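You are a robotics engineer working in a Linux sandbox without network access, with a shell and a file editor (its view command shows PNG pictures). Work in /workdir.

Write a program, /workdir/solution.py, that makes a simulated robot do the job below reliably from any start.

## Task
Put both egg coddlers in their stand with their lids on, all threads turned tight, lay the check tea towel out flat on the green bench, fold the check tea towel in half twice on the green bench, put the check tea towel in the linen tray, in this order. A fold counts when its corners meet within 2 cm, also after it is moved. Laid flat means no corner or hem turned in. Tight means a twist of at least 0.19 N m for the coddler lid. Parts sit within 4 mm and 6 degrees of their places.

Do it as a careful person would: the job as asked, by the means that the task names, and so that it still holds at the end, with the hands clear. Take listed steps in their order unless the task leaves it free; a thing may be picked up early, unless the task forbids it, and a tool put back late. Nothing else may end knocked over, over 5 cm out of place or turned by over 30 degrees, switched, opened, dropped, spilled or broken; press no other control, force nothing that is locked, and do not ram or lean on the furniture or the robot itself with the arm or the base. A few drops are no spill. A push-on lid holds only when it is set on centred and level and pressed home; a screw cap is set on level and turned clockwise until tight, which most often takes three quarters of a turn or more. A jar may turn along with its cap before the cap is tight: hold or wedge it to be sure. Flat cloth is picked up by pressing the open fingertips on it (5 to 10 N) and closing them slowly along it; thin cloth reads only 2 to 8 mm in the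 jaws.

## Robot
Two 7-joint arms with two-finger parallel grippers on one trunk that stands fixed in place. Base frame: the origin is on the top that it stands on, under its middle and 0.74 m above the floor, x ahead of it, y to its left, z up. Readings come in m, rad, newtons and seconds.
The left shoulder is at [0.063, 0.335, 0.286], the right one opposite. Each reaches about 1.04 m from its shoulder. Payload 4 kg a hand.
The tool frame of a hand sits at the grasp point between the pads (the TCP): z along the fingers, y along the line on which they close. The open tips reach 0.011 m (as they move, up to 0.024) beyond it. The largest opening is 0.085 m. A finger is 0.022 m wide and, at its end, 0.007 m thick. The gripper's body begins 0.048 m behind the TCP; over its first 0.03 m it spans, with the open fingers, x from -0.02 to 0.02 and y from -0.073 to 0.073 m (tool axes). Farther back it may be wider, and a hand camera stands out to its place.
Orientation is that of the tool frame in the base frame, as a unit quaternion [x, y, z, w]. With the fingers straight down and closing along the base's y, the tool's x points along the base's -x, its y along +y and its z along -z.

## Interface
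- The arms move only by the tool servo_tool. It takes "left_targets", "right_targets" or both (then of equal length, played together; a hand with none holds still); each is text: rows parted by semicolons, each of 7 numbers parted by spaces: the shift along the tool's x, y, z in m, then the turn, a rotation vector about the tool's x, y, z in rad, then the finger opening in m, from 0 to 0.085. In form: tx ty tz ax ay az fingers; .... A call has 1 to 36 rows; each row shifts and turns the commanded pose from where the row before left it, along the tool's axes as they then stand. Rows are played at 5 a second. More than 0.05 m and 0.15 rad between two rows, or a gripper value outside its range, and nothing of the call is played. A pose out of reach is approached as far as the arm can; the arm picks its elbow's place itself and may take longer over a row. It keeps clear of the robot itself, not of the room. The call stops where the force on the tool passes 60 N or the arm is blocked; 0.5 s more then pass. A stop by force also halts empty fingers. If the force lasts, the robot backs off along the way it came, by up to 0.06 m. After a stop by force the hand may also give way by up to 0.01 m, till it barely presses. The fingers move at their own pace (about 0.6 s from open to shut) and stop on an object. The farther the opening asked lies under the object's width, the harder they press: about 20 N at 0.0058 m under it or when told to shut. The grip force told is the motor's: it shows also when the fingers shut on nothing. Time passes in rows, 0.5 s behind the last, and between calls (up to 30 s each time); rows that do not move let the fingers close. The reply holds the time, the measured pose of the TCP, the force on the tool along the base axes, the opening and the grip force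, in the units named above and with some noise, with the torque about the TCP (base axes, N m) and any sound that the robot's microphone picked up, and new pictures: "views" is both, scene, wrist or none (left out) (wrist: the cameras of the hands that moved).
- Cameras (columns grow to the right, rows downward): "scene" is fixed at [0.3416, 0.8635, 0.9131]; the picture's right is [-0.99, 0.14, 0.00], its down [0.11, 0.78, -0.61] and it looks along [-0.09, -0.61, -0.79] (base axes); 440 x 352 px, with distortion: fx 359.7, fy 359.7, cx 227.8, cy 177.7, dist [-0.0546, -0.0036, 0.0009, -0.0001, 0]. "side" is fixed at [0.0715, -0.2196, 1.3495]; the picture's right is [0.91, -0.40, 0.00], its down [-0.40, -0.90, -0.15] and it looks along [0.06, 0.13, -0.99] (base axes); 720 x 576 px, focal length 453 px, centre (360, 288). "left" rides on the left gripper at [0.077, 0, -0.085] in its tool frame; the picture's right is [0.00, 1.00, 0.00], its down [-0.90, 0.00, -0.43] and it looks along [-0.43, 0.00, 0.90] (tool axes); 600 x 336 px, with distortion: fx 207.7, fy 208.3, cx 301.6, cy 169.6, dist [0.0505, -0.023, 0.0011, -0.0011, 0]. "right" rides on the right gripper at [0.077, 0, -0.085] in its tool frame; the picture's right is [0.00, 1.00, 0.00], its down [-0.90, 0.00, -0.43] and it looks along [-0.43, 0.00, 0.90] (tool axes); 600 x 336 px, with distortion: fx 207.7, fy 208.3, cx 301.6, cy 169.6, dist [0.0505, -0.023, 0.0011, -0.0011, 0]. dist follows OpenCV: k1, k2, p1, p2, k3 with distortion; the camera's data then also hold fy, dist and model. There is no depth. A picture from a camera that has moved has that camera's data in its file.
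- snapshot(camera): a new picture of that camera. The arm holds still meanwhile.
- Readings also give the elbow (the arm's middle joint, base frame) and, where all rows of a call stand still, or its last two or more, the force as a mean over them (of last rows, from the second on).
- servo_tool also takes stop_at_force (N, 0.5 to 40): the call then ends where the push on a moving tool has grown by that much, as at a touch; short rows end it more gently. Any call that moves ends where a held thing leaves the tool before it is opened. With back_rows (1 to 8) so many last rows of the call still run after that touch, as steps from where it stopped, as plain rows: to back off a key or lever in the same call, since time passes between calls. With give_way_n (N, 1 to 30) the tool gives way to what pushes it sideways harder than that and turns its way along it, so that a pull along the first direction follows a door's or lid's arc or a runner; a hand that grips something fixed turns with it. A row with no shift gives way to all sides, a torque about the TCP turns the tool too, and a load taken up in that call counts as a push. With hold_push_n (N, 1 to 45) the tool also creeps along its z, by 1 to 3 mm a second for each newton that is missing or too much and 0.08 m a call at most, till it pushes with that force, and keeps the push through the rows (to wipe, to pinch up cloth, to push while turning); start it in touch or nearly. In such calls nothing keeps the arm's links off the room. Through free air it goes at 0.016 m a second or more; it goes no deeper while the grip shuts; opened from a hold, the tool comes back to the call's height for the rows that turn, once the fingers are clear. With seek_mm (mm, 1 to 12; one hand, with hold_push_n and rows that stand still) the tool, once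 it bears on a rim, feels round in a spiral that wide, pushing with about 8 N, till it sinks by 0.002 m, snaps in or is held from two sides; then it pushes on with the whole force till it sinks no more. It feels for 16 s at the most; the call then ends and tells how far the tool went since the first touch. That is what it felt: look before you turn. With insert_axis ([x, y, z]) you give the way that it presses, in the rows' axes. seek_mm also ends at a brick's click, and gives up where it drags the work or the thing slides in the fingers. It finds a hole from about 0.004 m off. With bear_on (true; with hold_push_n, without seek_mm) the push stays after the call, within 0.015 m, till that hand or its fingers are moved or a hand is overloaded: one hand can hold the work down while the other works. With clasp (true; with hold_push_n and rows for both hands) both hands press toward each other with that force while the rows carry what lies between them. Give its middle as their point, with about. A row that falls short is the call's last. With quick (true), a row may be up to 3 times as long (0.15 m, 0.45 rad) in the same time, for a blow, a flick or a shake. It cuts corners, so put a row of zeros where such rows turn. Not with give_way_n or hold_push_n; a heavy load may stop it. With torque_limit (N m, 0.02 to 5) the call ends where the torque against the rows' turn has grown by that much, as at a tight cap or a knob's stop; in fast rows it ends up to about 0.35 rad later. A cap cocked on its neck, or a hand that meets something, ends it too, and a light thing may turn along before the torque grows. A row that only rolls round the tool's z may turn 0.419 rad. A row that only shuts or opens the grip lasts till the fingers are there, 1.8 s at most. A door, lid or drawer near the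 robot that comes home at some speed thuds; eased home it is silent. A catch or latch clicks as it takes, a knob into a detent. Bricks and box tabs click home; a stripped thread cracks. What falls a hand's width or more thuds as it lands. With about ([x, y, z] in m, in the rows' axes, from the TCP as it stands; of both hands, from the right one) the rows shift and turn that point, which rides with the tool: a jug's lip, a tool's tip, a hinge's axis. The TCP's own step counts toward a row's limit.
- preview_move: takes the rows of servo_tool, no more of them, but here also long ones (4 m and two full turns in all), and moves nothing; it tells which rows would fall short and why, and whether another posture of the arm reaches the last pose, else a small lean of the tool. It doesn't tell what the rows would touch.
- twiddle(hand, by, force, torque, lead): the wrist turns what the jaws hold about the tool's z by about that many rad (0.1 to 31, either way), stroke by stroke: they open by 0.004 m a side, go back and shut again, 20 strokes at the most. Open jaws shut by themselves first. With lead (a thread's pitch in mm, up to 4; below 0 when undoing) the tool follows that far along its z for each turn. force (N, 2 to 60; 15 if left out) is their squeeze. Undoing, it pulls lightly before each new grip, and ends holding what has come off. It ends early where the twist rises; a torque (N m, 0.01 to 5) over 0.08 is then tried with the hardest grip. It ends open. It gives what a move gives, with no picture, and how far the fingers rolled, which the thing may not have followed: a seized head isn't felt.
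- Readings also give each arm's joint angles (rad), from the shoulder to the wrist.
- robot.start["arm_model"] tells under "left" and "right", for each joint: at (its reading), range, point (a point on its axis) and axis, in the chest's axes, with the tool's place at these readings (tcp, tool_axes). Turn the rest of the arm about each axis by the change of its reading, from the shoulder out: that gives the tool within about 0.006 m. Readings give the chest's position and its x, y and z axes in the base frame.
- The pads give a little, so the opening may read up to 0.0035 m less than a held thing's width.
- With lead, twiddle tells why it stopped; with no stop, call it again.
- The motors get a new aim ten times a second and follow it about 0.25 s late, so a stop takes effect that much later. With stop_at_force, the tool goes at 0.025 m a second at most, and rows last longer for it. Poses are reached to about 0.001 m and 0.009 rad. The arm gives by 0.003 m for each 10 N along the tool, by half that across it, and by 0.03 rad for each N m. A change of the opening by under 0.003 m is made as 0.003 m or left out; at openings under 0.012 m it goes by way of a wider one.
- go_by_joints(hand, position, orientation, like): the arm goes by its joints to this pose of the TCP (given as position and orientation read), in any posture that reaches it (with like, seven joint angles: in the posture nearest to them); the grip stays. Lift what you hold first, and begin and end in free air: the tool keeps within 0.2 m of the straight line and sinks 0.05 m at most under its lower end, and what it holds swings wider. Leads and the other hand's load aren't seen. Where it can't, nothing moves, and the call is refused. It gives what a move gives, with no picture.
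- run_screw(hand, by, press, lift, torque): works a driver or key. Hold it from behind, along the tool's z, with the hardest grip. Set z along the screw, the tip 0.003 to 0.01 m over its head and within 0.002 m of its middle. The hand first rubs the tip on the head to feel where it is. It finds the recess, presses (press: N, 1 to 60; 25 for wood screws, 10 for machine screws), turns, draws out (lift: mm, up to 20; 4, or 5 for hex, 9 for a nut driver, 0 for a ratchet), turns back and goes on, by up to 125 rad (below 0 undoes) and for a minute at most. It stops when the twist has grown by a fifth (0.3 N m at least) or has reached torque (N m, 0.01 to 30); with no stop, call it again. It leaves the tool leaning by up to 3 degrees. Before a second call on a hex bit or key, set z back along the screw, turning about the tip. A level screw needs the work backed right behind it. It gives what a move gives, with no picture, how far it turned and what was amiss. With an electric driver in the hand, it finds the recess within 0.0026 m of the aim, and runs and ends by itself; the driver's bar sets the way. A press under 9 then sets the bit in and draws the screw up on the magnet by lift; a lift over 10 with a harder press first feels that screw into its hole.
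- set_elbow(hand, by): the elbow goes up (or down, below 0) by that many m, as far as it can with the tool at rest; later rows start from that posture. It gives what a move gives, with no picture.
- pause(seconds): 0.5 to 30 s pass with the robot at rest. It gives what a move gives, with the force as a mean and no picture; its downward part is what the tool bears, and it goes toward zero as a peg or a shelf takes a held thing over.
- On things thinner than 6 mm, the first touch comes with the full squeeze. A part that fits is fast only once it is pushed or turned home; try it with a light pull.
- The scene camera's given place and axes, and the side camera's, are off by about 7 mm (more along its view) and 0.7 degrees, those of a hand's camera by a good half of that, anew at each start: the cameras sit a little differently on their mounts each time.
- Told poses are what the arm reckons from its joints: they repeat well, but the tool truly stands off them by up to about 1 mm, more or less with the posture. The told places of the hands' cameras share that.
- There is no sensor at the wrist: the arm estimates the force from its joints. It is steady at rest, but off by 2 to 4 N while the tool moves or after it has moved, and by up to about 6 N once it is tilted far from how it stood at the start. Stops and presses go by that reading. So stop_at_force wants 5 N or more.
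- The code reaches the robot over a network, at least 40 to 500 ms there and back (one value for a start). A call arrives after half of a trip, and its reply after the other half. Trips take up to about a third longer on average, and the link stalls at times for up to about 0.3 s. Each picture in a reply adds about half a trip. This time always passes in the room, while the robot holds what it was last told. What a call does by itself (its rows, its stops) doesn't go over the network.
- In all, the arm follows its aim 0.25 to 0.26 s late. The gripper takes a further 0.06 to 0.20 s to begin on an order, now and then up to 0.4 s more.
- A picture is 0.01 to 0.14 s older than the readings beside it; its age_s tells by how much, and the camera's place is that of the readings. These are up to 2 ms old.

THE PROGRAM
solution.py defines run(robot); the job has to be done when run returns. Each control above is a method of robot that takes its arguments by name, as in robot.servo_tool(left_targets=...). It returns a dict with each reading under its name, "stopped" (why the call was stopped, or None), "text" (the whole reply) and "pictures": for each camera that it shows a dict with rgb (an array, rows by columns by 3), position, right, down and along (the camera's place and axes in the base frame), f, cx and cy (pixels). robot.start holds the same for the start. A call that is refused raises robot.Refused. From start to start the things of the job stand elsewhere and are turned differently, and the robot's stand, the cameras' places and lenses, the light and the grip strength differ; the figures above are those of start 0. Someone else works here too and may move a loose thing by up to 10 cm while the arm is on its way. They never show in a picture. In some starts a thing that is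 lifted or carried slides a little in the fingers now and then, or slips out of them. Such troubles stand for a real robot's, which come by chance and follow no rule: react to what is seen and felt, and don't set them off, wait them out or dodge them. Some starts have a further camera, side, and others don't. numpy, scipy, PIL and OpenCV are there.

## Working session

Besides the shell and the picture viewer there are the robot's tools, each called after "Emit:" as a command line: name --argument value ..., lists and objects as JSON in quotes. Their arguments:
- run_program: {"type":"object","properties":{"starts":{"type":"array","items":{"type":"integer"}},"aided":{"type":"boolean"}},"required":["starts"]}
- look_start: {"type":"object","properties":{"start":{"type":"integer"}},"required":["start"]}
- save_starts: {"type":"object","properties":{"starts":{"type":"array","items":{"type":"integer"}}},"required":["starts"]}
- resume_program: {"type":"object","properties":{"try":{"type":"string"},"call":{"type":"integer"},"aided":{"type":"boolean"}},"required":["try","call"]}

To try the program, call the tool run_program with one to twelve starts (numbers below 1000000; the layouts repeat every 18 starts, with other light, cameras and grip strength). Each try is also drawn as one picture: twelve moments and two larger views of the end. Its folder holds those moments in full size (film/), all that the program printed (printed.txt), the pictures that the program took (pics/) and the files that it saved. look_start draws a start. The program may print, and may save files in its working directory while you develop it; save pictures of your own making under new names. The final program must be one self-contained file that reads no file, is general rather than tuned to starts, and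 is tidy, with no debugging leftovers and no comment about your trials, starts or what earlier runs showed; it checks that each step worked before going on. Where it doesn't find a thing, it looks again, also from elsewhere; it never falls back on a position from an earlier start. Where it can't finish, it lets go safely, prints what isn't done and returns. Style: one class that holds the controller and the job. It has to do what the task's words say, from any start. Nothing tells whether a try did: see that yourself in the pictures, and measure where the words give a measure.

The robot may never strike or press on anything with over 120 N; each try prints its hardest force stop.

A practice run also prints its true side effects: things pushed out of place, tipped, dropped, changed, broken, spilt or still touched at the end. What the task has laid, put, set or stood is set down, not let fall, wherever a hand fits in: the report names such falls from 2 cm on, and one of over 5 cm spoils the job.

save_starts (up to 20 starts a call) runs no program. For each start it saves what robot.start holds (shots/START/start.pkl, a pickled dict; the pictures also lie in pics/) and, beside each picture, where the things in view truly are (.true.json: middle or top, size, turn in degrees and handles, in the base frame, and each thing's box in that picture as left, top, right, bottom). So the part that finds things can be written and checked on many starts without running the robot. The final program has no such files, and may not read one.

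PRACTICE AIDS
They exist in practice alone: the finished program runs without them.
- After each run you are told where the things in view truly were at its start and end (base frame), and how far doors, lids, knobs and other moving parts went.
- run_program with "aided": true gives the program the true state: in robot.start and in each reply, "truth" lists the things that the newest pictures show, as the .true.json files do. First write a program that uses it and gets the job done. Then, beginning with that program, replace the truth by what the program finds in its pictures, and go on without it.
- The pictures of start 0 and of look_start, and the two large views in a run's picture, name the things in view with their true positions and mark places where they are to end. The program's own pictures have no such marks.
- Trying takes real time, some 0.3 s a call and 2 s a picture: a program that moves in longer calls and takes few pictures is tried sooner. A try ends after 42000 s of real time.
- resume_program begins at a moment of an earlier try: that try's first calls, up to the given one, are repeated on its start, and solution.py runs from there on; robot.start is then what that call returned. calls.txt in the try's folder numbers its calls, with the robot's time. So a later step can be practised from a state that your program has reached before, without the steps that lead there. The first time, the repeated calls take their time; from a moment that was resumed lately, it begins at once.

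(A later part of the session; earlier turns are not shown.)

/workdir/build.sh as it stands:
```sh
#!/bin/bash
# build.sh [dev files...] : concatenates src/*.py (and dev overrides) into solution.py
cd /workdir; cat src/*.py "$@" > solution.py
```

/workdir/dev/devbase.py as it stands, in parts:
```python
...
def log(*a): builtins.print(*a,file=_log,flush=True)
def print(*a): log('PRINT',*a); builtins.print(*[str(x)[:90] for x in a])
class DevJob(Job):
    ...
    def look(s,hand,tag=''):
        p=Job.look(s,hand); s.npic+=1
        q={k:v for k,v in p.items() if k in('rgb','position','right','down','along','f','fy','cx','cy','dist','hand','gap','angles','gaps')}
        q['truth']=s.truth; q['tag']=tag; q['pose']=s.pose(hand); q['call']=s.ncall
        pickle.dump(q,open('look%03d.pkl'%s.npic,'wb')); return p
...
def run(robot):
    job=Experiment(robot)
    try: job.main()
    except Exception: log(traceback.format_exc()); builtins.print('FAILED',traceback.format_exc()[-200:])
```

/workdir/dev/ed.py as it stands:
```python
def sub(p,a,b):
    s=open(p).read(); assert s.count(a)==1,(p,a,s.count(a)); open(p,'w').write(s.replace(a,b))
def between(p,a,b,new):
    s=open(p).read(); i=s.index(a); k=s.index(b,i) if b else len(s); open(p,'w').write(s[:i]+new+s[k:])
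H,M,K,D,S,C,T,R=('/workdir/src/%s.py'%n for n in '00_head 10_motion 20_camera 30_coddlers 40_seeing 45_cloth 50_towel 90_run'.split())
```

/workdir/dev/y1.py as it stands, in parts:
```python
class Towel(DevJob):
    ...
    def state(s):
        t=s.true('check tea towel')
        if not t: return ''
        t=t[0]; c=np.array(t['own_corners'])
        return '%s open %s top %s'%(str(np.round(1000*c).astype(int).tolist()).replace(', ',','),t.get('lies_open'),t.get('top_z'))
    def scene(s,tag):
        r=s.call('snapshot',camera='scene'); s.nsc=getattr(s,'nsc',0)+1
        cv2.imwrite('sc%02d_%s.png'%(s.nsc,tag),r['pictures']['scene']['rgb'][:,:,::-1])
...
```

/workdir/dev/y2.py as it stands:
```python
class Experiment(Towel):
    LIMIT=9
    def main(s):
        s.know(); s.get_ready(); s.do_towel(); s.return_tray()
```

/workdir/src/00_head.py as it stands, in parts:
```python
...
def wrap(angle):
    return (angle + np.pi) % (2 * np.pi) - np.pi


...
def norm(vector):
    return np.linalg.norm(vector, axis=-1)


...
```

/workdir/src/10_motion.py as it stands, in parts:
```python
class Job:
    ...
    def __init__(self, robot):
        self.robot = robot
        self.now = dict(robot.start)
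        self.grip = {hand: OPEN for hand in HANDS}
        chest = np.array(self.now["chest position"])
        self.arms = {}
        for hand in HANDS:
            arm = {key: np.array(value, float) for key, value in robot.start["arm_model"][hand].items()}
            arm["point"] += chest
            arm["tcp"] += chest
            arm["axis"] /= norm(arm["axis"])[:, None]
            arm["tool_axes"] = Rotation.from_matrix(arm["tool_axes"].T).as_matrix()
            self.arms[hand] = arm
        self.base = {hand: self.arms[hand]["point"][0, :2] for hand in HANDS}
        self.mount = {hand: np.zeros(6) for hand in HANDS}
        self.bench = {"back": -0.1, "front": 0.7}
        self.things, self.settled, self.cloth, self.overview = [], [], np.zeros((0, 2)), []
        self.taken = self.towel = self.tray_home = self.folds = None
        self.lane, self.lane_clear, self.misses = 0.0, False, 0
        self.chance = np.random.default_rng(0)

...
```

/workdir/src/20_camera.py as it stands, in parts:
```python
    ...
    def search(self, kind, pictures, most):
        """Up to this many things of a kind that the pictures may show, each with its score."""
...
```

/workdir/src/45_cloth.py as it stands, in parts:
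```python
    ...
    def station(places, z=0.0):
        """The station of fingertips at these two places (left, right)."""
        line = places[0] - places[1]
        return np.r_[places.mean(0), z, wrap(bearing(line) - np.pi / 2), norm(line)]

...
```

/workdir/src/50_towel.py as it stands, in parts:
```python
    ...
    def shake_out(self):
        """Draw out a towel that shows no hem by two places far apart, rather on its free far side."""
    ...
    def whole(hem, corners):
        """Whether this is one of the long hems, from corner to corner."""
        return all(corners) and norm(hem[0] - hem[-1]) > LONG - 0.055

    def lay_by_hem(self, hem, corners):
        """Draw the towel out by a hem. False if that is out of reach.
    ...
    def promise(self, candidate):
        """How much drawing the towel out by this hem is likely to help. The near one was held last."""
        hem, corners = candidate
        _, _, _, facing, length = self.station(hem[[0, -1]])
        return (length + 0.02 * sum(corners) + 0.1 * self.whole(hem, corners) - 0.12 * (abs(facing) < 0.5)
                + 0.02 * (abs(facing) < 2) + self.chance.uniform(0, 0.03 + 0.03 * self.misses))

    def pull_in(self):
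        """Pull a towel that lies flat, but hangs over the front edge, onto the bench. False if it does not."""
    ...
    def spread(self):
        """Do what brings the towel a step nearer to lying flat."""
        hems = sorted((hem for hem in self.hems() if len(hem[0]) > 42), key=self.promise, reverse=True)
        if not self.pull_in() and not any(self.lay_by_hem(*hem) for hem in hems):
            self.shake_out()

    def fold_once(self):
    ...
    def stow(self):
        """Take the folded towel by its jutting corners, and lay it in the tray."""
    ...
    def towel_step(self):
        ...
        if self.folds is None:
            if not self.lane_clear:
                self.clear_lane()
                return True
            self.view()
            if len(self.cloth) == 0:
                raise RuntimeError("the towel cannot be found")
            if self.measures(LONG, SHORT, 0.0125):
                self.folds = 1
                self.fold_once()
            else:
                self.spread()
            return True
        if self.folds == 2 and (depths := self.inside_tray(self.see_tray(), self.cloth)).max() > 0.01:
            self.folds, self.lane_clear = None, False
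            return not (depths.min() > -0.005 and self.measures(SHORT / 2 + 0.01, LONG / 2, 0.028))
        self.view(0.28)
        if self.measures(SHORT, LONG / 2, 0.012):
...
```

View /workdir/view/a.png

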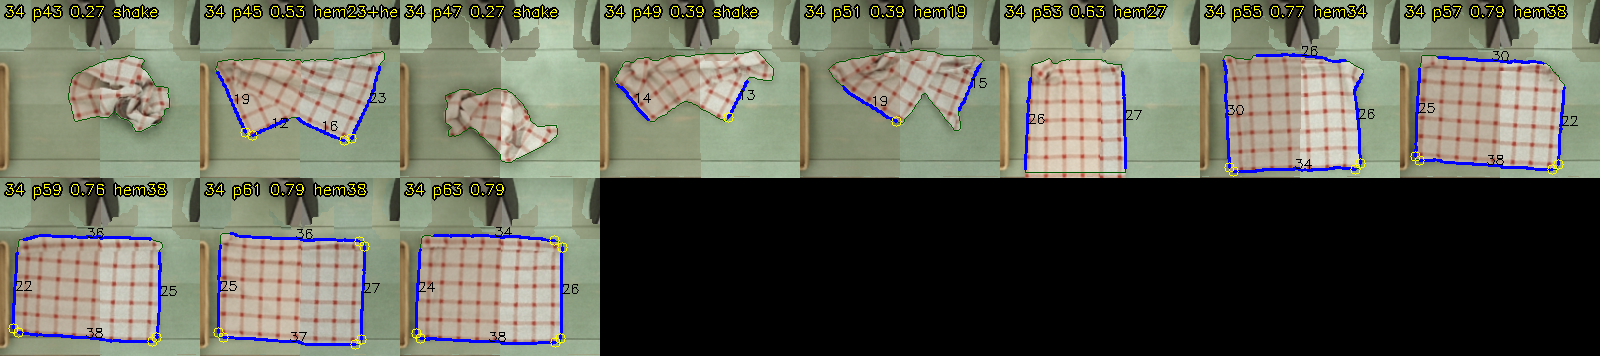

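```bash
cd /workdir && python3 - <<'E'
import re,glob
for d in sorted(glob.glob('/workdir/runs/030_start*')):
    txt=open(d+'/log.txt').read(); o=[]
    for part in txt.split('VIEW pics')[1:]:
        op=re.search(r'open (\S+)',part); acts=re.findall(r'ACT (.*)',part)
        if not acts: continue
        a=acts[-1]; m=re.match(r'hem (\d+) c(\d) \[(.*?)\] \[(.*?)\]',a)
        if m:
            import numpy as np
            p,q=np.array(m[3].split(),float),np.array(m[4].split(),float); l=p-q; f=np.degrees(np.arctan2(l[1],l[0]))-90; f=(f+180)%360-180
            a='%s%sc%s@%d'%('AWAY' if 'away' in part else '',m[1],m[2],f)
        o.append('%s>%s'%(op[1][1:] if op else '',a))
        if 'fold1' in a: break
    print(d[-2:],*o)
E
```

```text
18 .24>shake .34>26c1@-167 .68>39c1@134 .9>AWAY42c2@-179 .82>drag .99>fold1
21 .26>shake .27>shake .55>25c1@-117 .77>36c1@92 .97>AWAY41c2@179 .81>drag .0>fold1
23 .26>shake .56>27c1@-117 .81>38c2@91 .8>37c1@178 .89>AWAY42c2@179 .81>drag .0>fold1
24 .27>shake .28>shake .54>24c1@168 .55>shake .53>24c1@-119 .75>37c1@92 .86>36c1@-178 .83>AWAY40c2@179 .78>drag .98>41c2@0 .96>fold1
28 .27>shake .32>20c1@-165 .58>29c2@-149 .81>32c1@-92 .84>39c2@-179 .83>39c2@179 .89>AWAY42c2@-178 .82>drag .0>fold1
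31 .25>shake .49>28c2@-177 .52>25c1@-111 .44>20c0@40 .57>22c1@85 .8>34c1@91 .87>AWAY42c2@179 .81>drag .0>fold1
32 .25>shake .42>38c2@-158 .44>19c1@162 .41>22c1@-94 .72>32c0@-88 .88>drag .88>AWAY41c2@-177 .67>drag .99>fold1
34 .27>shake .53>19c1@115 .27>shake .39>shake .39>19c1@147 .63>27c0@-87 .77>34c2@-178 .79>38c2@175 .76>38c2@176 .79>38c2@176
35 .23>shake .46>32c1@-162 .51>22c1@-112 .88>36c1@-91 .91>AWAY42c2@178 .82>drag .99>fold1
37 .27>shake .16>shake .34>23c1@-153 .45>24c0@128 .66>25c2@83 .85>36c1@89 .93>AWAY42c2@-179 .79>drag .99>fold1
45 .25>shake .6>25c1@-110 .99>41c1@90 .96>AWAY42c2@-179 .82>drag .0>fold1
51 .23>shake .23>shake .33>24c1@-171 .56>33c1@138 .59>27c2@-93 .87>AWAY41c2@-90 .78>drag .99>fold1
```

```bash
cd /workdir && cat > /tmp/e.py <<'E'
exec(open('/workdir/dev/ed.py').read())
sub(T,'''        """How much drawing the towel out by this hem is likely to help. The near one was held last."""
        hem, corners = candidate
        _, _, _, facing, length = self.station(hem[[0, -1]])
        return (length + 0.02 * sum(corners) + 0.1 * self.whole(hem, corners) - 0.12 * (abs(facing) < 0.5)
                + 0.02 * (abs(facing) < 2) + self.chance.uniform(0, 0.03 + 0.03 * self.misses))
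''','''        """How much drawing the towel out by this hem is likely to help. The near one was held last."""
        hem, corners = candidate
        facing, length = self.station(hem[[0, -1]])[3:]
        repeats = sum(abs(wrap(facing - way)) < 0.4 and abs(length - size) < 0.02 for way, size in self.hems_used[-6:])
        return (length + 0.02 * sum(corners) + 0.1 * self.whole(hem, corners) - 0.12 * (abs(facing) < 0.5)
                + 0.02 * (abs(facing) < 2) - 0.06 * repeats + self.chance.uniform(0, 0.03 + 0.03 * self.misses))
''')
sub(T,'''        if not self.pull_in() and not any(self.lay_by_hem(*hem) for hem in hems):
            self.shake_out()
''','''        if self.pull_in():
            return
        for hem, corners in hems:
            if self.lay_by_hem(hem, corners):
                self.hems_used += [self.station(hem[[0, -1]])[3:]] * (not self.misses)
                return
        self.shake_out()
''')
sub(T,'''                self.folds = 1
''','''                self.folds, self.hems_used = 1, []
''')
sub(H,'''self.lane, self.lane_clear, self.misses = 0.0, False, 0''','''self.lane, self.lane_clear, self.misses, self.hems_used = 0.0, False, 0, []''')
E
python3 /tmp/e.py; cat > dev/y3.py <<'E'
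class Experiment(Towel):
    LIMIT=14
    def fold_again(s):
        s.n2=getattr(s,'n2',0)+1
        if s.n2>2: raise SystemError('limit')
        Towel.fold_again(s)
    def release(s):
        if s.folds==2: s.scene('rel')
        Towel.release(s)
    def nip(s,hand,pose):
        Towel.nip(s,hand,pose); s.look(hand,'nip'); log('   nip pic',s.npic)
    def main(s):
        s.run(); log('END',s.now['time_s'],s.state())
E
sed -i 's/^class Experiment(Towel):/class Experiment(Towel):/' dev/y2.py; ./build.sh dev/devbase.py; (python3 dev/t8.py 0 1 3 6 > /tmp/a.txt 2>&1 &  python3 dev/t8.py 13 14 17 > /tmp/b.txt 2>&1; wait; cat /tmp/a.txt /tmp/b.txt | sed 's/\[[^]]*\]//g; s/| edge other@12.25 0.009//; s/sim [0-9]* cpu [0-9]*//' | cut -c1-400)
```

```text
0 ok  lane 0.000 | shake 10/0.05,0.05 | near 6/0.05,0.05 M 0.00 x0 0.23 | rside 13 | lside 13 | far 24/0.00,0.11 joint@8/9 0.008 | pull True | f1 24 | f2 y0.01 other@12/13 0.002  y0.07 other@16/37 0.010
1 ok  tray(0.38,-0.49 t0.00) lane -0.105 | shake 9 | near 7/0.55,0.55 M -0.05 x0 0.15 | rside 8 X U U | lside 8 | far 24/0.00,0.38 joint@0/9 0.008 | pull True | f1 24 | f2 y-0.03 other@12/13 0.005  y0.03 bench@0/37 0.021 tray(0.28,-0.39 t0.00)
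3 ok  tray(0.38,-0.50 t0.00) lane -0.120 | shake 7/0.05,0.05 | near 7/0.60,0.60 M -0.06 x0 0.15 | rside 9 | lside 9 | far 24/0.00,0.40 joint@0/9 0.007 | pull True | f1 24 X U U | f2 y-0.02 other@12/13 0.006  y0.04 bench@0/37 0.021 tray(0.34,-0.37 t0.00)
6 ok  tray(0.42,-0.52 t0.00) lane -0.140 | shake 9 | near 7/0.45,0.45 M -0.08 x0 0.15 | rside 7/0.40,0.55 | lside 24/0.05,0.25 | far 24/0.00,0.25 joint@4/9 0.009 | pull True | f1 24 | f2 y-0.07 other@12/13 0.001 X X U U  y-0.01 bench@0/37 0.021 tray(0.39,-0.39 t0.00)
13 ok  tray(0.42,-0.50 t0.00) lane -0.120 | shake 7/0.05,0.05 | near 5/0.40,0.40 M -0.06 x0 0.15 | rside 7/0.35,0.50 | lside -1(r:miss@5/9) 9/0.00,0.05 | far 24/0.00,0.25 joint@6/9 0.007 | pull True | f1 24 | f2 y-0.04 other@12/13 0.004  y0.02 bench@0/37 0.021 tray(0.35,-0.33 t0.00)
14 ok  tray(0.33,-0.32 t0.00) lane 0.035 | shake 7/0.35,0.35 | near 6/0.40,0.40 M 0.00 x0 0.15 | rside 8 | lside 8 | far 24/0.00,0.32 joint@4/9 0.008 | pull True | f1 21/0.05,0.05 X U U | f2 y0.03 other@12/13 -0.028 other@12/13 -0.003 joint@12/13 0.010  y0.09 bench@0/37 0.021 tray(0.24,-0.10 t0.00)
17 ok  tray(0.38,-0.56 t0.00) lane -0.210 | shake -3(r:joint@0/9) -3(r:joint@0/9) -5(l:other@28/29) 0(r:joint@0/9)/0.05,0.11 | near 7/0.40,0.40 M -0.16 x0 0.15 | rside -44(l:other@4/9) -48(l:other@0/9) NO | lside 9/0.05,0.20 | far 24/0.00,0.34 joint@7/9 0.007 | pull True | f1 14 | f2 y0.01 other@12/13 0.008  y0.06 bench@0/37 0.021 tray(0.30,-0.41 t0.00)Traceback (most recent call last):
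  File "/tmp/e.py", line 27, in <module>
    sub(H,'''self.lane, self.lane_clear, self.misses = 0.0, False, 0''','''self.lane, self.lane_clear, self.misses, self.hems_used = 0.0, False, 0, []''')
    ~~~^^^^^^^^^^^^^^^^^^^^^^^^^^^^^^^^^^^^^^^^^^^^^^^^^^^^^^^^^^^^^^^^^^^^^^^^^^^^^^^^^^^^^^^^^^^^^^^^^^^^^^^^^^^^^^^^^^^^^^^^^^^^^^^^^^^^^^^^^^^^^^^^^^^
  File "<string>", line 2, in sub
AssertionError: ('/workdir/src/00_head.py', 'self.lane, self.lane_clear, self.misses = 0.0, False, 0', 0)
```

```bash
cd /workdir && cat > /tmp/e.py <<'E'
exec(open('/workdir/dev/ed.py').read())
sub(M,'''self.lane, self.lane_clear, self.misses = 0.0, False, 0''','''self.lane, self.lane_clear, self.misses, self.hems_used = 0.0, False, 0, []''')
p='/workdir/dev/y3.py'
sub(p,"s.scene('rel')","s.scene('rel'); log('   before release',s.state())")
sub(p,"log('   nip pic',s.npic)","log('   nip pic',s.npic,s.state())")
E
python3 /tmp/e.py; ./build.sh dev/devbase.py; python3 dev/t8.py 2 | cut -c1-300; ./build.sh dev/devbase.py dev/y1.py dev/y3.py; python3 -m pyflakes solution.py 2>/dev/null | head; python3 -c "import ast;ast.parse(open('/workdir/solution.py').read())"
```

```text
2 ok sim 366 cpu 8 tray(0.38,-0.38 t0.00) lane 0.000 | shake 14 | near 8/0.20,0.20 M 0.00 x0 0.15 | rside 8 | lside 8 | far 24/0.00,0.21 joint@6/9 0.008[ 0.7  0.5  0.   2.5 -0.   0.2 -0.6] | pull True | f1 24 | f2 y0.01 joint@12/13 0.009[ 0.4  0.6 -0.3  2.5 -0.1 -0.1  2.3] | edge other@12/25 0.009 y
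```

Emit:
run_program --starts '[199,200,202,203,204,205,206,209,210,212,214,215]' --aided true

```text
start 199: the program ran to its end; ended at 738 s after 380 calls; force stops 0; side effects: none; picture: runs/036_start199/film.png
truly, at the start (base frame, m): coddler stand middle [0.287, 0.205, 0.01], turned 6.0 degrees; egg coddler middle [0.385, 0.14, 0.029], turned 111.0 degrees; egg coddler middle [0.151, 0.212, 0.029], turned 119.0 degrees; coddler lid middle [0.225, 0.377, 0.018], turned -158.0 degrees; coddler lid middle [0.338, 0.357, 0.018], turned -104.0 degrees; check tea towel middle [0.319, -0.029, 0.02], its own corners [[0.38, 0.07, 0.004], [0.291, 0.074, 0.001], [0.296, 0.003, 0.059], [0.435, -0.127, 0.001]], 27% lying open; green bench top [0.185, -0.05, 0.0], turned 90.0 degrees; dry tray top [0.276, -0.392, 0.006], turned 78.0 degrees; linen tray middle [0.276, -0.392, 0.015], turned 78.0 degrees
truly, at the end (base frame, m): coddler stand middle [0.286, 0.205, 0.01], turned 7.0 degrees; egg coddler middle [0.281, 0.24, 0.041], turned 138.0 degrees; egg coddler middle [0.159, 0.037, 0.029], turned 101.0 degrees; coddler lid middle [0.267, 0.08, 0.019], turned -31.0 degrees; coddler lid middle [0.281, 0.24, 0.079], turned 74.0 degrees; check tea towel middle [0.319, -0.029, 0.02], its own corners [[0.38, 0.07, 0.004], [0.291, 0.074, 0.001], [0.296, 0.003, 0.059], [0.435, -0.127, 0.001]], 27% lying open; green bench top [0.185, -0.05, 0.0], turned 90.0 degrees; dry tray top [0.276, -0.392, 0.006], turned 78.0 degrees; linen tray middle [0.276, -0.392, 0.015], turned 78.0 degrees
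Trying again: the lid is not where it was.
Trying again: some of the things cannot be found.
Trying again: some of the things cannot be found.
Trying again: some of the things cannot be found.
Trying again: some of the things cannot be found.
Trying again: some of the things cannot be found.
Trying again: some of the things cannot be found.
Trying again: some of the things cannot be found.
Trying again: some of the things cannot be found.
Trying again: some of the things cannot be found.
Stopped, because the coddlers keep going wrong. Not done: closing the coddlers and standin

start 200: the program ran to its end; ended at 1160 s after 686 calls; force stops 0; side effects: none; picture: runs/036_start200/film.png
truly, at the start (base frame, m): coddler stand middle [0.307, 0.481, 0.01], turned -20.0 degrees; egg coddler middle [0.391, 0.266, 0.029], turned -140.0 degrees; egg coddler middle [0.18, 0.189, 0.029], turned 110.0 degrees; coddler lid middle [0.157, 0.433, 0.018], turned 180.0 degrees; coddler lid middle [0.469, 0.365, 0.018], turned -25.0 degrees; check tea towel middle [0.323, 0.003, 0.02], its own corners [[0.321, 0.119, 0.005], [0.256, 0.06, 0.001], [0.232, -0.005, 0.001], [0.424, -0.074, 0.001]], 23% lying open; green bench top [0.185, 0.0, 0.0], turned 90.0 degrees; dry tray top [0.289, -0.333, 0.006], turned 91.0 degrees
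truly, at the end (base frame, m): coddler stand middle [0.307, 0.481, 0.01], turned -20.0 degrees; egg coddler middle [0.293, 0.446, 0.041], turned -9.0 degrees; egg coddler middle [0.32, 0.514, 0.041], turned -55.0 degrees; coddler lid middle [0.32, 0.514, 0.079], turned 134.0 degrees; coddler lid middle [0.293, 0.446, 0.079], turned 121.0 degrees; check tea towel middle [0.368, -0.378, 0.01], its own corners [[0.475, -0.301, 0.007], [0.453, -0.323, 0.023], [0.471, -0.301, 0.013], [0.475, -0.301, 0.009]], 26% lying open; green bench top [0.185, 0.0, 0.0], turned 90.0 degrees; dry tray top [0.373, -0.383, 0.006], turned 90.0 degrees; linen tray middle [0.373, -0.383, 0.015], turned 90.0 degrees
Trying again: the tray cannot be found.
Trying again: the tray cannot be found.
Trying again: the tray cannot be found.
Trying again: the tray cannot be found.
Trying again: the tray cannot be found.
Trying again: the tray cannot be found.
Trying again: the tray cannot be found.
Trying again: the tray cannot be found.
Trying again: the tray cannot be found.
Trying again: the tray cannot be found.
Trying again: the tray cannot be found.
Trying again: the tray cannot be found.
Trying again: the tray cannot be found.
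Trying again: the tray cannot be found.
Trying again: the tray cannot be found.
Trying again: the tray cannot be found.
Trying again: the tray cannot be found.
Trying again: the tray cannot be found.
Trying again: the tray cannot be found.
Trying again: the tray cannot be found.
Trying again: the tray cannot be found.
Trying again: the tray cannot be found.
Trying again: the tray cannot be found.
Trying again: the tray cannot be found.
Trying again: the tray cannot be found.
Trying again: the tray cannot be found.
Trying again: the tray cannot be found.
Trying again: the tray cannot be found.
Trying again: the tray cannot be found.
Trying again: the tray cannot be found.
Trying again: the tray cannot be found.
Trying again: the tray cannot be found.
Trying again: the tray cannot be found.
Trying again: the tray cannot be found.
Trying again: the tray cannot be found.
Trying again: the tray cannot be found.
Trying again: the tray cannot be found.
Trying again: the tray cannot be found.
Trying again: the tray cannot be found.
Trying again: the tray cannot be found.
Trying again: the tray cannot be found.
Trying again: the tray cannot be found.
Trying again: the tray cannot be found.
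Trying again: the tray cannot be found.
Trying again: the tray cannot be found.
Trying again: the tray cannot be found.
Trying again: the tray cannot be found.
Trying again: the tray cannot be found.
Trying again: the tray cannot be found.
Trying again: the tray cannot be found.
Trying again: the tray cannot be found.
Trying again: the tray cannot be found.
Trying again: the tray cannot be found.
Trying again: the tray cannot be found.
Trying again: the tray cannot be found.
Trying again: the tray cannot be found.
Trying again: the tray cannot be found.
Trying again: the tray cannot be found.
Trying again: the tray cannot be found.
Trying again: the tray cannot be found.
Stopped, because the towel keeps going wrong. Not done: spreading and folding the towel an

start 202: the program ran to its end; ended at 837 s after 322 calls; force stops 0; side effects: none; picture: runs/036_start202/film.png
truly, at the start (base frame, m): coddler stand middle [0.195, 0.207, 0.01], turned -172.0 degrees; egg coddler middle [0.18, 0.351, 0.029], turned 177.0 degrees; egg coddler middle [0.37, 0.184, 0.029], turned -168.0 degrees; coddler lid middle [0.342, 0.434, 0.018], turned -128.0 degrees; coddler lid middle [0.432, 0.357, 0.018], turned -94.0 degrees; check tea towel middle [0.278, -0.114, 0.018], its own corners [[0.336, -0.007, 0.002], [0.25, 0.0, 0.001], [0.272, -0.075, 0.041], [0.369, -0.23, 0.001]], 26% lying open; green bench top [0.185, -0.05, 0.0], turned 90.0 degrees; dry tray top [0.335, -0.413, 0.006], turned 78.0 degrees
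truly, at the end (base frame, m): coddler stand middle [0.195, 0.207, 0.01], turned -172.0 degrees; egg coddler middle [0.201, 0.171, 0.041], turned 64.0 degrees; egg coddler middle [0.19, 0.243, 0.041], turned 18.0 degrees; coddler lid middle [0.201, 0.171, 0.079], turned 48.0 degrees; coddler lid middle [0.19, 0.243, 0.079], turned -58.0 degrees; check tea towel middle [0.35, -0.418, 0.01], its own corners [[0.471, -0.36, 0.007], [0.44, -0.382, 0.022], [0.451, -0.353, 0.021], [0.466, -0.363, 0.009]], 27% lying open; green bench top [0.185, -0.05, 0.0], turned 90.0 degrees; dry tray top [0.34, -0.415, 0.006], turned 79.0 degrees; linen tray middle [0.34, -0.415, 0.015], turned 79.0 degrees

start 203: the program ran to its end; ended at 768 s after 343 calls; force stops 0; side effects: none; picture: runs/036_start203/film.png
truly, at the start (base frame, m): coddler stand middle [0.173, 0.091, 0.01], turned -104.0 degrees; egg coddler middle [0.389, 0.238, 0.029], turned 61.0 degrees; egg coddler middle [0.228, 0.263, 0.029], turned 68.0 degrees; coddler lid middle [0.454, 0.36, 0.018], turned 57.0 degrees; coddler lid middle [0.311, 0.5, 0.018], turned -93.0 degrees; check tea towel middle [0.309, -0.007, 0.02], its own corners [[0.371, 0.093, 0.003], [0.292, 0.107, 0.001], [0.278, 0.037, 0.049], [0.388, -0.133, 0.001]], 26% lying open; green bench top [0.235, 0.0, 0.0], turned 90.0 degrees; dry tray top [0.399, -0.305, 0.006], turned 78.0 degrees; linen tray middle [0.399, -0.305, 0.015], turned 78.0 degrees
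truly, at the end (base frame, m): coddler stand middle [0.173, 0.091, 0.01], turned -104.0 degrees; egg coddler middle [0.138, 0.1, 0.041], turned 136.0 degrees; egg coddler middle [0.208, 0.083, 0.041], turned -174.0 degrees; coddler lid middle [0.138, 0.1, 0.079], turned -18.0 degrees; coddler lid middle [0.208, 0.083, 0.079], turned 160.0 degrees; check tea towel middle [0.396, -0.312, 0.01], its own corners [[0.527, -0.246, 0.008], [0.498, -0.267, 0.01], [0.495, -0.279, 0.012], [0.524, -0.249, 0.007]], 29% lying open; green bench top [0.235, 0.0, 0.0], turned 90.0 degrees; dry tray top [0.4, -0.304, 0.006], turned 78.0 degrees; linen tray middle [0.4, -0.304, 0.015], turned 78.0 degrees
Trying again: the tray cannot be found.

start 204: the program ran to its end; ended at 908 s after 383 calls; force stops 0; side effects: none; picture: runs/036_start204/film.png
truly, at the start (base frame, m): coddler stand middle [0.388, 0.156, 0.01], turned -58.0 degrees; egg coddler middle [0.222, 0.311, 0.029], turned -88.0 degrees; egg coddler middle [0.329, 0.336, 0.029], turned 21.0 degrees; coddler lid middle [0.442, 0.28, 0.018], turned -55.0 degrees; coddler lid middle [0.448, 0.433, 0.018], turned -32.0 degrees; check tea towel middle [0.382, -0.102, 0.018], its own corners [[0.45, -0.004, 0.01], [0.367, 0.015, 0.001], [0.339, -0.024, 0.001], [0.396, -0.266, 0.001]], 27% lying open; green bench top [0.235, -0.05, 0.0], turned 90.0 degrees; dry tray top [0.391, -0.386, 0.006], turned 62.0 degrees; linen tray middle [0.391, -0.386, 0.015], turned 62.0 degrees
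truly, at the end (base frame, m): coddler stand middle [0.388, 0.156, 0.01], turned -58.0 degrees; egg coddler middle [0.418, 0.174, 0.041], turned 47.0 degrees; egg coddler middle [0.357, 0.135, 0.041], turned 148.0 degrees; coddler lid middle [0.357, 0.135, 0.079], turned -124.0 degrees; coddler lid middle [0.418, 0.174, 0.079], turned -153.0 degrees; check tea towel middle [0.33, -0.049, 0.003], its own corners [[0.187, 0.047, 0.034], [0.199, -0.188, 0.001], [0.537, -0.201, 0.003], [0.542, 0.022, 0.003]], 73% lying open; green bench top [0.235, -0.05, 0.0], turned 90.0 degrees; dry tray top [0.426, -0.523, 0.006], turned 90.0 degrees
FAILED                         ~~~~~~~~~^^
  File "solution.py", line 1810, in hems
    if s.rounds>s.LIMIT: raise SystemError('limit')
                         ^^^^^^^^^^^^^^^^^^^^^^^^^^
SystemError: limit

start 205: the program ran to its end; ended at 1049 s after 687 calls; force stops 0; side effects: none; picture: runs/036_start205/film.png
truly, at the start (base frame, m): coddler stand middle [0.317, 0.423, 0.01], turned -25.0 degrees; egg coddler middle [0.093, 0.165, 0.029], turned 59.0 degrees; egg coddler middle [0.393, 0.076, 0.029], turned 106.0 degrees; coddler lid middle [0.492, 0.2, 0.018], turned -167.0 degrees; coddler lid middle [0.483, 0.333, 0.018], turned -73.0 degrees; check tea towel middle [0.368, -0.141, 0.02], its own corners [[0.368, -0.029, 0.005], [0.293, -0.061, 0.001], [0.345, -0.124, 0.061], [0.486, -0.209, 0.001]], 25% lying open; green bench top [0.235, -0.05, 0.0], turned 90.0 degrees; dry tray top [0.297, -0.435, 0.006], turned 76.0 degrees
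truly, at the end (base frame, m): coddler stand middle [0.317, 0.423, 0.01], turned -25.0 degrees; egg coddler middle [0.332, 0.457, 0.041], turned -121.0 degrees; egg coddler middle [0.302, 0.39, 0.041], turned -111.0 degrees; coddler lid middle [0.302, 0.39, 0.079], turned 171.0 degrees; coddler lid middle [0.332, 0.457, 0.079], turned -84.0 degrees; check tea towel middle [0.292, -0.44, 0.009], its own corners [[0.411, -0.388, 0.007], [0.403, -0.396, 0.012], [0.408, -0.384, 0.012], [0.413, -0.388, 0.009]], 27% lying open; green bench top [0.235, -0.05, 0.0], turned 90.0 degrees; dry tray top [0.297, -0.435, 0.006], turned 76.0 degrees; linen tray middle [0.297, -0.435, 0.015], turned 76.0 degrees
e found.
Trying again: the tray cannot be found.
Trying again: the tray cannot be found.
Trying again: the tray cannot be found.
Trying again: the tray cannot be found.
Trying again: the tray cannot be found.
Trying again: the tray cannot be found.
Trying again: the tray cannot be found.
Trying again: the tray cannot be found.
Trying again: the tray cannot be found.
Trying again: the tray cannot be found.
Trying again: the tray cannot be found.
Trying again: the tray cannot be found.
Trying again: the tray cannot be found.
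Trying again: the tray cannot be found.
Trying again: the tray cannot be found.
Trying again: the tray cannot be found.
Trying again: the tray cannot be found.
Trying again: the tray cannot be found.
Trying again: the tray cannot be found.
Trying again: the tray cannot be found.
Trying again: the tray cannot be found.
Trying again: the tray cannot be found.
Trying again: the tray cannot be found.
Trying again: the tray cannot be found.
Trying again: the tray cannot be found.
Trying again: the tray cannot be found.
Trying again: the tray cannot be found.
Trying again: the tray cannot be found.
Trying again: the tray cannot be found.
Trying again: the tray cannot be found.
Trying again: the tray cannot be found.
Trying again: the tray cannot be found.
Trying again: the tray cannot be found.
Trying again: the tray cannot be found.
Trying again: the tray cannot be found.
Trying again: the tray cannot be found.
Trying again: the tray cannot be found.
Trying again: the tray cannot be found.
Trying again: the tray cannot be found.
Trying again: the tray cannot be found.
Trying again: the tray cannot be found.
Trying again: the tray cannot be found.
Trying again: the tray cannot be found.
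Trying again: the tray cannot be found.
Trying again: the tray cannot be found.
Trying again: the tray cannot be found.
Trying again: the tray cannot be found.
Trying again: the tray cannot be found.
Trying again: the tray cannot be found.
Trying again: the tray cannot be found.
Trying again: the tray cannot be found.
Trying again: the tray cannot be found.
Trying again: the tray cannot be found.
Trying again: the tray cannot be found.
Trying again: the tray cannot be found.
Trying again: the tray cannot be found.
Trying again: the tray cannot be found.
Trying again: the tray cannot be found.
Trying again: the tray cannot be found.
Trying again: the tray cannot be found.
Stopped, because the towel keeps going wrong. Not done: spreading and folding the towel an

start 206: the program ran to its end; ended at 1183 s after 475 calls; force stops 0; side effects: none; picture: runs/036_start206/film.png
truly, at the start (base frame, m): coddler stand middle [0.251, 0.275, 0.01], turned -127.0 degrees; egg coddler middle [0.326, 0.482, 0.029], turned 47.0 degrees; egg coddler middle [0.178, 0.399, 0.029], turned -104.0 degrees; coddler lid middle [0.496, 0.233, 0.018], turned -57.0 degrees; coddler lid middle [0.399, 0.378, 0.018], turned 52.0 degrees; check tea towel middle [0.371, 0.056, 0.017], its own corners [[0.386, 0.178, 0.003], [0.307, 0.142, 0.001], [0.237, 0.003, 0.003], [0.506, -0.045, 0.001]], 31% lying open; green bench top [0.235, 0.05, 0.0], turned 90.0 degrees; dry tray top [0.313, -0.266, 0.006], turned 75.0 degrees; linen tray middle [0.313, -0.266, 0.015], turned 75.0 degrees
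truly, at the end (base frame, m): coddler stand middle [0.251, 0.275, 0.01], turned -127.0 degrees; egg coddler middle [0.222, 0.296, 0.041], turned -166.0 degrees; egg coddler middle [0.28, 0.254, 0.041], turned -35.0 degrees; coddler lid middle [0.28, 0.254, 0.079], turned -106.0 degrees; coddler lid middle [0.222, 0.296, 0.079], turned 34.0 degrees; check tea towel middle [0.481, -0.018, 0.002], its own corners [[0.534, 0.164, 0.002], [0.614, -0.133, -0.021], [0.613, -0.145, -0.023], [0.537, 0.159, 0.001]], 50% lying open; green bench top [0.235, 0.05, 0.0], turned 90.0 degrees; dry tray top [0.423, -0.406, 0.006], turned 90.0 degrees; linen tray middle [0.423, -0.406, 0.015], turned 90.0 degrees
FAILED _step
    self.fold_again()
    ~~~~~~~~~~~~~~~^^
  File "solution.py", line 1829, in fold_again
    if s.n2>2: raise SystemError('limit')
               ^^^^^^^^^^^^^^^^^^^^^^^^^^
SystemError: limit

start 209: the program ran to its end; ended at 694 s after 332 calls; force stops 0; side effects: none; picture: runs/036_start209/film.png
truly, at the start (base frame, m): coddler stand middle [0.315, 0.295, 0.01], turned 90.0 degrees; egg coddler middle [0.209, 0.144, 0.029], turned -68.0 degrees; egg coddler middle [0.208, 0.404, 0.029], turned -143.0 degrees; coddler lid middle [0.522, 0.264, 0.018], turned 27.0 degrees; coddler lid middle [0.357, 0.493, 0.018], turned 81.0 degrees; check tea towel middle [0.308, 0.002, 0.018], its own corners [[0.331, 0.125, 0.002], [0.242, 0.114, 0.001], [0.239, 0.024, 0.001], [0.403, -0.125, 0.001]], 28% lying open; green bench top [0.235, 0.0, 0.0], turned 90.0 degrees; dry tray top [0.367, -0.272, 0.006], turned 86.0 degrees; linen tray middle [0.367, -0.272, 0.015], turned 86.0 degrees
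truly, at the end (base frame, m): coddler stand middle [0.315, 0.295, 0.01], turned 90.0 degrees; egg coddler middle [0.278, 0.295, 0.041], turned 95.0 degrees; egg coddler middle [0.351, 0.295, 0.041], turned 35.0 degrees; coddler lid middle [0.278, 0.295, 0.079], turned -36.0 degrees; coddler lid middle [0.351, 0.295, 0.079], turned 169.0 degrees; check tea towel middle [0.373, -0.295, 0.012], its own corners [[0.417, -0.246, 0.03], [0.486, -0.221, 0.007], [0.485, -0.215, 0.007], [0.463, -0.211, 0.01]], 26% lying open; green bench top [0.235, 0.0, 0.0], turned 90.0 degrees; dry tray top [0.37, -0.273, 0.006], turned 86.0 degrees; linen tray middle [0.37, -0.273, 0.015], turned 86.0 degrees

start 210: the program ran to its end; ended at 916 s after 378 calls; force stops 0; side effects: none; picture: runs/036_start210/film.png
truly, at the start (base frame, m): coddler stand middle [0.24, 0.231, 0.01], turned -18.0 degrees; egg coddler middle [0.433, 0.48, 0.029], turned -126.0 degrees; egg coddler middle [0.379, 0.114, 0.029], turned 21.0 degrees; coddler lid middle [0.26, 0.405, 0.018], turned 23.0 degrees; coddler lid middle [0.424, 0.349, 0.018], turned -114.0 degrees; check tea towel middle [0.25, -0.127, 0.02], its own corners [[0.326, -0.031, 0.006], [0.238, -0.015, 0.001], [0.239, -0.071, 0.037], [0.311, -0.23, 0.002]], 23% lying open; green bench top [0.185, -0.05, 0.0], turned 90.0 degrees; dry tray top [0.341, -0.342, 0.006], turned 93.0 degrees; linen tray middle [0.341, -0.342, 0.015], turned 93.0 degrees
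truly, at the end (base frame, m): coddler stand middle [0.24, 0.231, 0.01], turned -18.0 degrees; egg coddler middle [0.252, 0.267, 0.041], turned 163.0 degrees; egg coddler middle [0.23, 0.196, 0.041], turned -2.0 degrees; coddler lid middle [0.23, 0.196, 0.079], turned 121.0 degrees; coddler lid middle [0.252, 0.267, 0.079], turned -6.0 degrees; check tea towel middle [0.346, -0.041, 0.002], its own corners [[0.21, 0.174, 0.021], [0.499, 0.17, 0.001], [0.495, -0.26, 0.001], [0.193, -0.242, 0.009]], 96% lying open; green bench top [0.185, -0.05, 0.0], turned 90.0 degrees; dry tray top [0.37, -0.463, 0.006], turned 90.0 degrees
Trying again: the grip on the lid failed.
FAILED                         ~~~~~~~~~^^
  File "solution.py", line 1810, in hems
    if s.rounds>s.LIMIT: raise SystemError('limit')
                         ^^^^^^^^^^^^^^^^^^^^^^^^^^
SystemError: limit

start 212: the program ran to its end; ended at 958 s after 391 calls; force stops 0; side effects: none; picture: runs/036_start212/film.png
truly, at the start (base frame, m): coddler stand middle [0.335, 0.437, 0.01], turned 76.0 degrees; egg coddler middle [0.257, 0.552, 0.029], turned 33.0 degrees; egg coddler middle [-0.009, 0.559, 0.029], turned -120.0 degrees; coddler lid middle [0.352, 0.695, 0.018], turned 175.0 degrees; coddler lid middle [0.083, 0.68, 0.018], turned 138.0 degrees; check tea towel middle [0.232, 0.213, 0.021], its own corners [[0.304, 0.303, 0.003], [0.213, 0.316, 0.001], [0.193, 0.248, 0.053], [0.327, 0.124, 0.002]], 25% lying open; green bench top [0.135, 0.2, 0.0], turned 90.0 degrees; dry tray top [0.244, -0.099, 0.006], turned 83.0 degrees; linen tray middle [0.244, -0.099, 0.015], turned 83.0 degrees
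truly, at the end (base frame, m): coddler stand middle [0.335, 0.437, 0.01], turned 76.0 degrees; egg coddler middle [0.3, 0.446, 0.041], turned 159.0 degrees; egg coddler middle [0.371, 0.428, 0.041], turned -4.0 degrees; coddler lid middle [0.3, 0.446, 0.079], turned 166.0 degrees; coddler lid middle [0.371, 0.428, 0.079], turned 26.0 degrees; check tea towel middle [0.298, 0.046, 0.003], its own corners [[0.19, 0.176, 0.001], [0.459, 0.209, 0.016], [0.45, -0.163, 0.006], [0.142, -0.158, 0.001]], 86% lying open; green bench top [0.135, 0.2, 0.0], turned 90.0 degrees; dry tray top [0.329, -0.314, 0.006], turned 90.0 degrees
Trying again: the jar is not where it was.
FAILED                         ~~~~~~~~~^^
  File "solution.py", line 1810, in hems
    if s.rounds>s.LIMIT: raise SystemError('limit')
                         ^^^^^^^^^^^^^^^^^^^^^^^^^^
SystemError: limit

start 214: the program ran to its end; ended at 928 s after 404 calls; force stops 0; side effects: none; picture: runs/036_start214/film.png
truly, at the start (base frame, m): coddler stand middle [0.036, 0.636, 0.01], turned 49.0 degrees; egg coddler middle [0.408, 0.57, 0.029], turned 75.0 degrees; egg coddler middle [0.185, 0.419, 0.029], turned -87.0 degrees; coddler lid middle [0.262, 0.625, 0.018], turned -167.0 degrees; coddler lid middle [0.358, 0.682, 0.018], turned 110.0 degrees; check tea towel middle [0.259, 0.111, 0.019], its own corners [[0.323, 0.209, 0.006], [0.238, 0.219, 0.001], [0.253, 0.127, 0.056], [0.334, -0.029, 0.001]], 27% lying open; green bench top [0.135, 0.2, 0.0], turned 90.0 degrees; dry tray top [0.294, -0.182, 0.006], turned 97.0 degrees; linen tray middle [0.294, -0.182, 0.015], turned 97.0 degrees
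truly, at the end (base frame, m): coddler stand middle [0.036, 0.636, 0.01], turned 49.0 degrees; egg coddler middle [0.064, 0.612, 0.041], turned -139.0 degrees; egg coddler middle [0.008, 0.659, 0.041], turned 60.0 degrees; coddler lid middle [0.008, 0.659, 0.079], turned 85.0 degrees; coddler lid middle [0.064, 0.612, 0.079], turned -73.0 degrees; check tea towel middle [0.304, -0.185, 0.01], its own corners [[0.396, -0.096, 0.014], [0.384, -0.129, 0.026], [0.393, -0.098, 0.018], [0.398, -0.094, 0.015]], 27% lying open; green bench top [0.135, 0.2, 0.0], turned 90.0 degrees; dry tray top [0.296, -0.183, 0.006], turned 97.0 degrees; linen tray middle [0.296, -0.183, 0.015], turned 97.0 degrees

start 215: the program ran to its end; ended at 952 s after 378 calls; force stops 0; side effects: none; picture: runs/036_start215/film.png
truly, at the start (base frame, m): coddler stand middle [0.174, 0.094, 0.01], turned -15.0 degrees; egg coddler middle [0.281, 0.302, 0.029], turned 160.0 degrees; egg coddler middle [0.331, 0.101, 0.029], turned -116.0 degrees; coddler lid middle [0.447, 0.333, 0.018], turned -4.0 degrees; coddler lid middle [0.426, 0.22, 0.018], turned 43.0 degrees; check tea towel middle [0.247, -0.13, 0.02], its own corners [[0.242, -0.021, 0.008], [0.184, -0.094, 0.001], [0.213, -0.094, 0.031], [0.368, -0.195, 0.001]], 23% lying open; green bench top [0.185, -0.05, 0.0], turned 90.0 degrees; dry tray top [0.299, -0.41, 0.006], turned 58.0 degrees; linen tray middle [0.299, -0.41, 0.015], turned 58.0 degrees
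truly, at the end (base frame, m): coddler stand middle [0.174, 0.094, 0.01], turned -15.0 degrees; egg coddler middle [0.164, 0.06, 0.041], turned 146.0 degrees; egg coddler middle [0.183, 0.127, 0.041], turned -94.0 degrees; coddler lid middle [0.164, 0.06, 0.079], turned 101.0 degrees; coddler lid middle [0.183, 0.127, 0.079], turned -101.0 degrees; check tea towel middle [0.306, -0.417, 0.009], its own corners [[0.435, -0.401, 0.007], [0.411, -0.413, 0.021], [0.43, -0.395, 0.017], [0.438, -0.402, 0.009]], 27% lying open; green bench top [0.185, -0.05, 0.0], turned 90.0 degrees; dry tray top [0.303, -0.41, 0.006], turned 59.0 degrees; linen tray middle [0.303, -0.41, 0.015], turned 59.0 degrees
```

```bash
cd /workdir
cat > dev/s1.py <<'E'
import re,glob,sys,json,numpy as np,itertools
def spread(s):
    c=np.array(json.loads(s)); return int(max(np.linalg.norm(a-b) for a,b in itertools.combinations(c,2)))
for d in sorted(glob.glob('/workdir/runs/%s_start*'%sys.argv[1])):
    if sys.argv[2:] and d.split('start')[1] not in sys.argv[2:]: continue
    txt=open(d+'/log.txt').read(); o=[]
    for part in txt.split('VIEW pics')[1:]:
        op=re.search(r'open (\S+)',part); acts=re.findall(r'ACT (.*)',part)
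        if not acts: continue
        a=acts[-1]; m=re.match(r'hem (\d+) c(\d) \[(.*?)\] \[(.*?)\]',a)
        if m:
            p,q=np.array(m[3].split(),float),np.array(m[4].split(),float); l=p-q; f=np.degrees(np.arctan2(l[1],l[0]))-90; f=(f+180)%360-180
            a='%s%sc%s@%d'%('AWAY' if 'away' in part else '',m[1],m[2],f)+('' if 'laid' in part else '!')
        elif a=='shake' and 'laid' not in part: a+='!'
        if 'stow' in acts[0]: a='stow(%d)'%spread(re.search(r'\[\[.*?\]\]',part)[0])+'+'.join(['']+acts[1:])
        elif len(acts)>1 and not m: a='+'.join(acts)
        o.append('%s>%s'%(op[1].replace('0.','.') if op else '',a))
    print(d[-3:],*o)
E
python3 dev/s1.py 036
```

```text
199
200 .23>shake .41>26c1@-154 .43>37c1@122 .71>AWAY39c2@177 .75>drag .97>42c2@0 .97>fold1 .5>fold2 .26>stow(37)+drag
202 .26>shake .57>24c1@-113 .79>35c1@-95 .95>AWAY42c2@-177 .8>drag .98>fold1 .51>fold2 .27>stow(37)+drag
203 .26>shake .56>26c2@119! .23>shake .62>38c2@-157 .87>AWAY41c2@175 .81>drag 1.0>fold1 .51>fold2 .29>stow(41)+drag
204 .27>shake .56>23c1@-114 .6>AWAY40c2@92 .74>38c2@-1 .83>39c2@179 .77>39c2@179 .81>AWAY39c2@177 .73>drag .93>30c2@88 .91>39c2@-88 .86>AWAY39c2@-179 .73>drag .92>33c1@177 .76>21c1@87
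205 .25>shake .54>37c2@-176 .89>AWAY42c2@179 .81>drag 1.0>fold1 .51>fold2 .26>stow(12)+drag
206 .31>shake .6>AWAY42c2@-177 .82>drag .99>fold1 .92>40c2@0 .98>fold1 .51>fold2 .27>stow(23)+drag .27>fetch .18>shake .31>shake .6>39c1@-136 .8>AWAY42c2@-174 .83>drag .99>fold1 .51>fold2 .41>20c2@-70 .53>29c2@-91 .97>42c1@90 .97>fold1
209 .28>shake .56>27c1@-118 .82>39c2@92 .9>AWAY42c2@-179 .83>drag .99>fold1 .51>fold2 .27>stow(65)+drag
210 .24>shake .57>25c1@127 .8>35c1@-90! .79>33c0@91 .74>39c2@-179! .37>24c1@-116 .77>36c1@92 .78>36c2@179 .86>AWAY42c2@-180! .31>hem 19 c0 [ 0.4489 -0.232 ] [ 0.2842 -0.174 ]+shake .75>AWAY42c2@179 .82>drag 1.0>30c1@-88 .92>37c1@-89
212 .25>shake .42>26c1@-158! .42>37c1@0 .61>hem 39 c2 [ 0.354  -0.1978] [0.3139 0.1777]+hem 19 c0 [0.1359 0.0161] [ 0.1444 -0.1616]+shake .59>hem 39 c2 [ 0.348  -0.1994] [0.3165 0.1741]+shake .44>25c1@-136 .65>29c1@92 .83>26c1@3 .63>27c2@-89 .77>29c0@-87 .9>39c2@179 .78>39c2@-179 .82>AWAY25c2@-89 .72>31c1@-89
214 .27>shake .55>24c1@-118 .76>30c1@88 .84>26c1@-84 .79>32c1@-88 .79>27c0@90! .79>28c0@88 .8>32c1@92 .82>34c2@-177 .9>AWAY42c2@176 .63>drag .99>fold1 .51>fold2 .26>stow(41)+drag
215 .23>shake .46>30c2@-165 .52>25c1@-114 .88>31c0@-92 .9>38c2@179 .8>38c2@175! .77>38c2@175 .81>AWAY42c2@175 .82>drag .99>fold1 .51>fold2 .27>stow(31)+drag
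```

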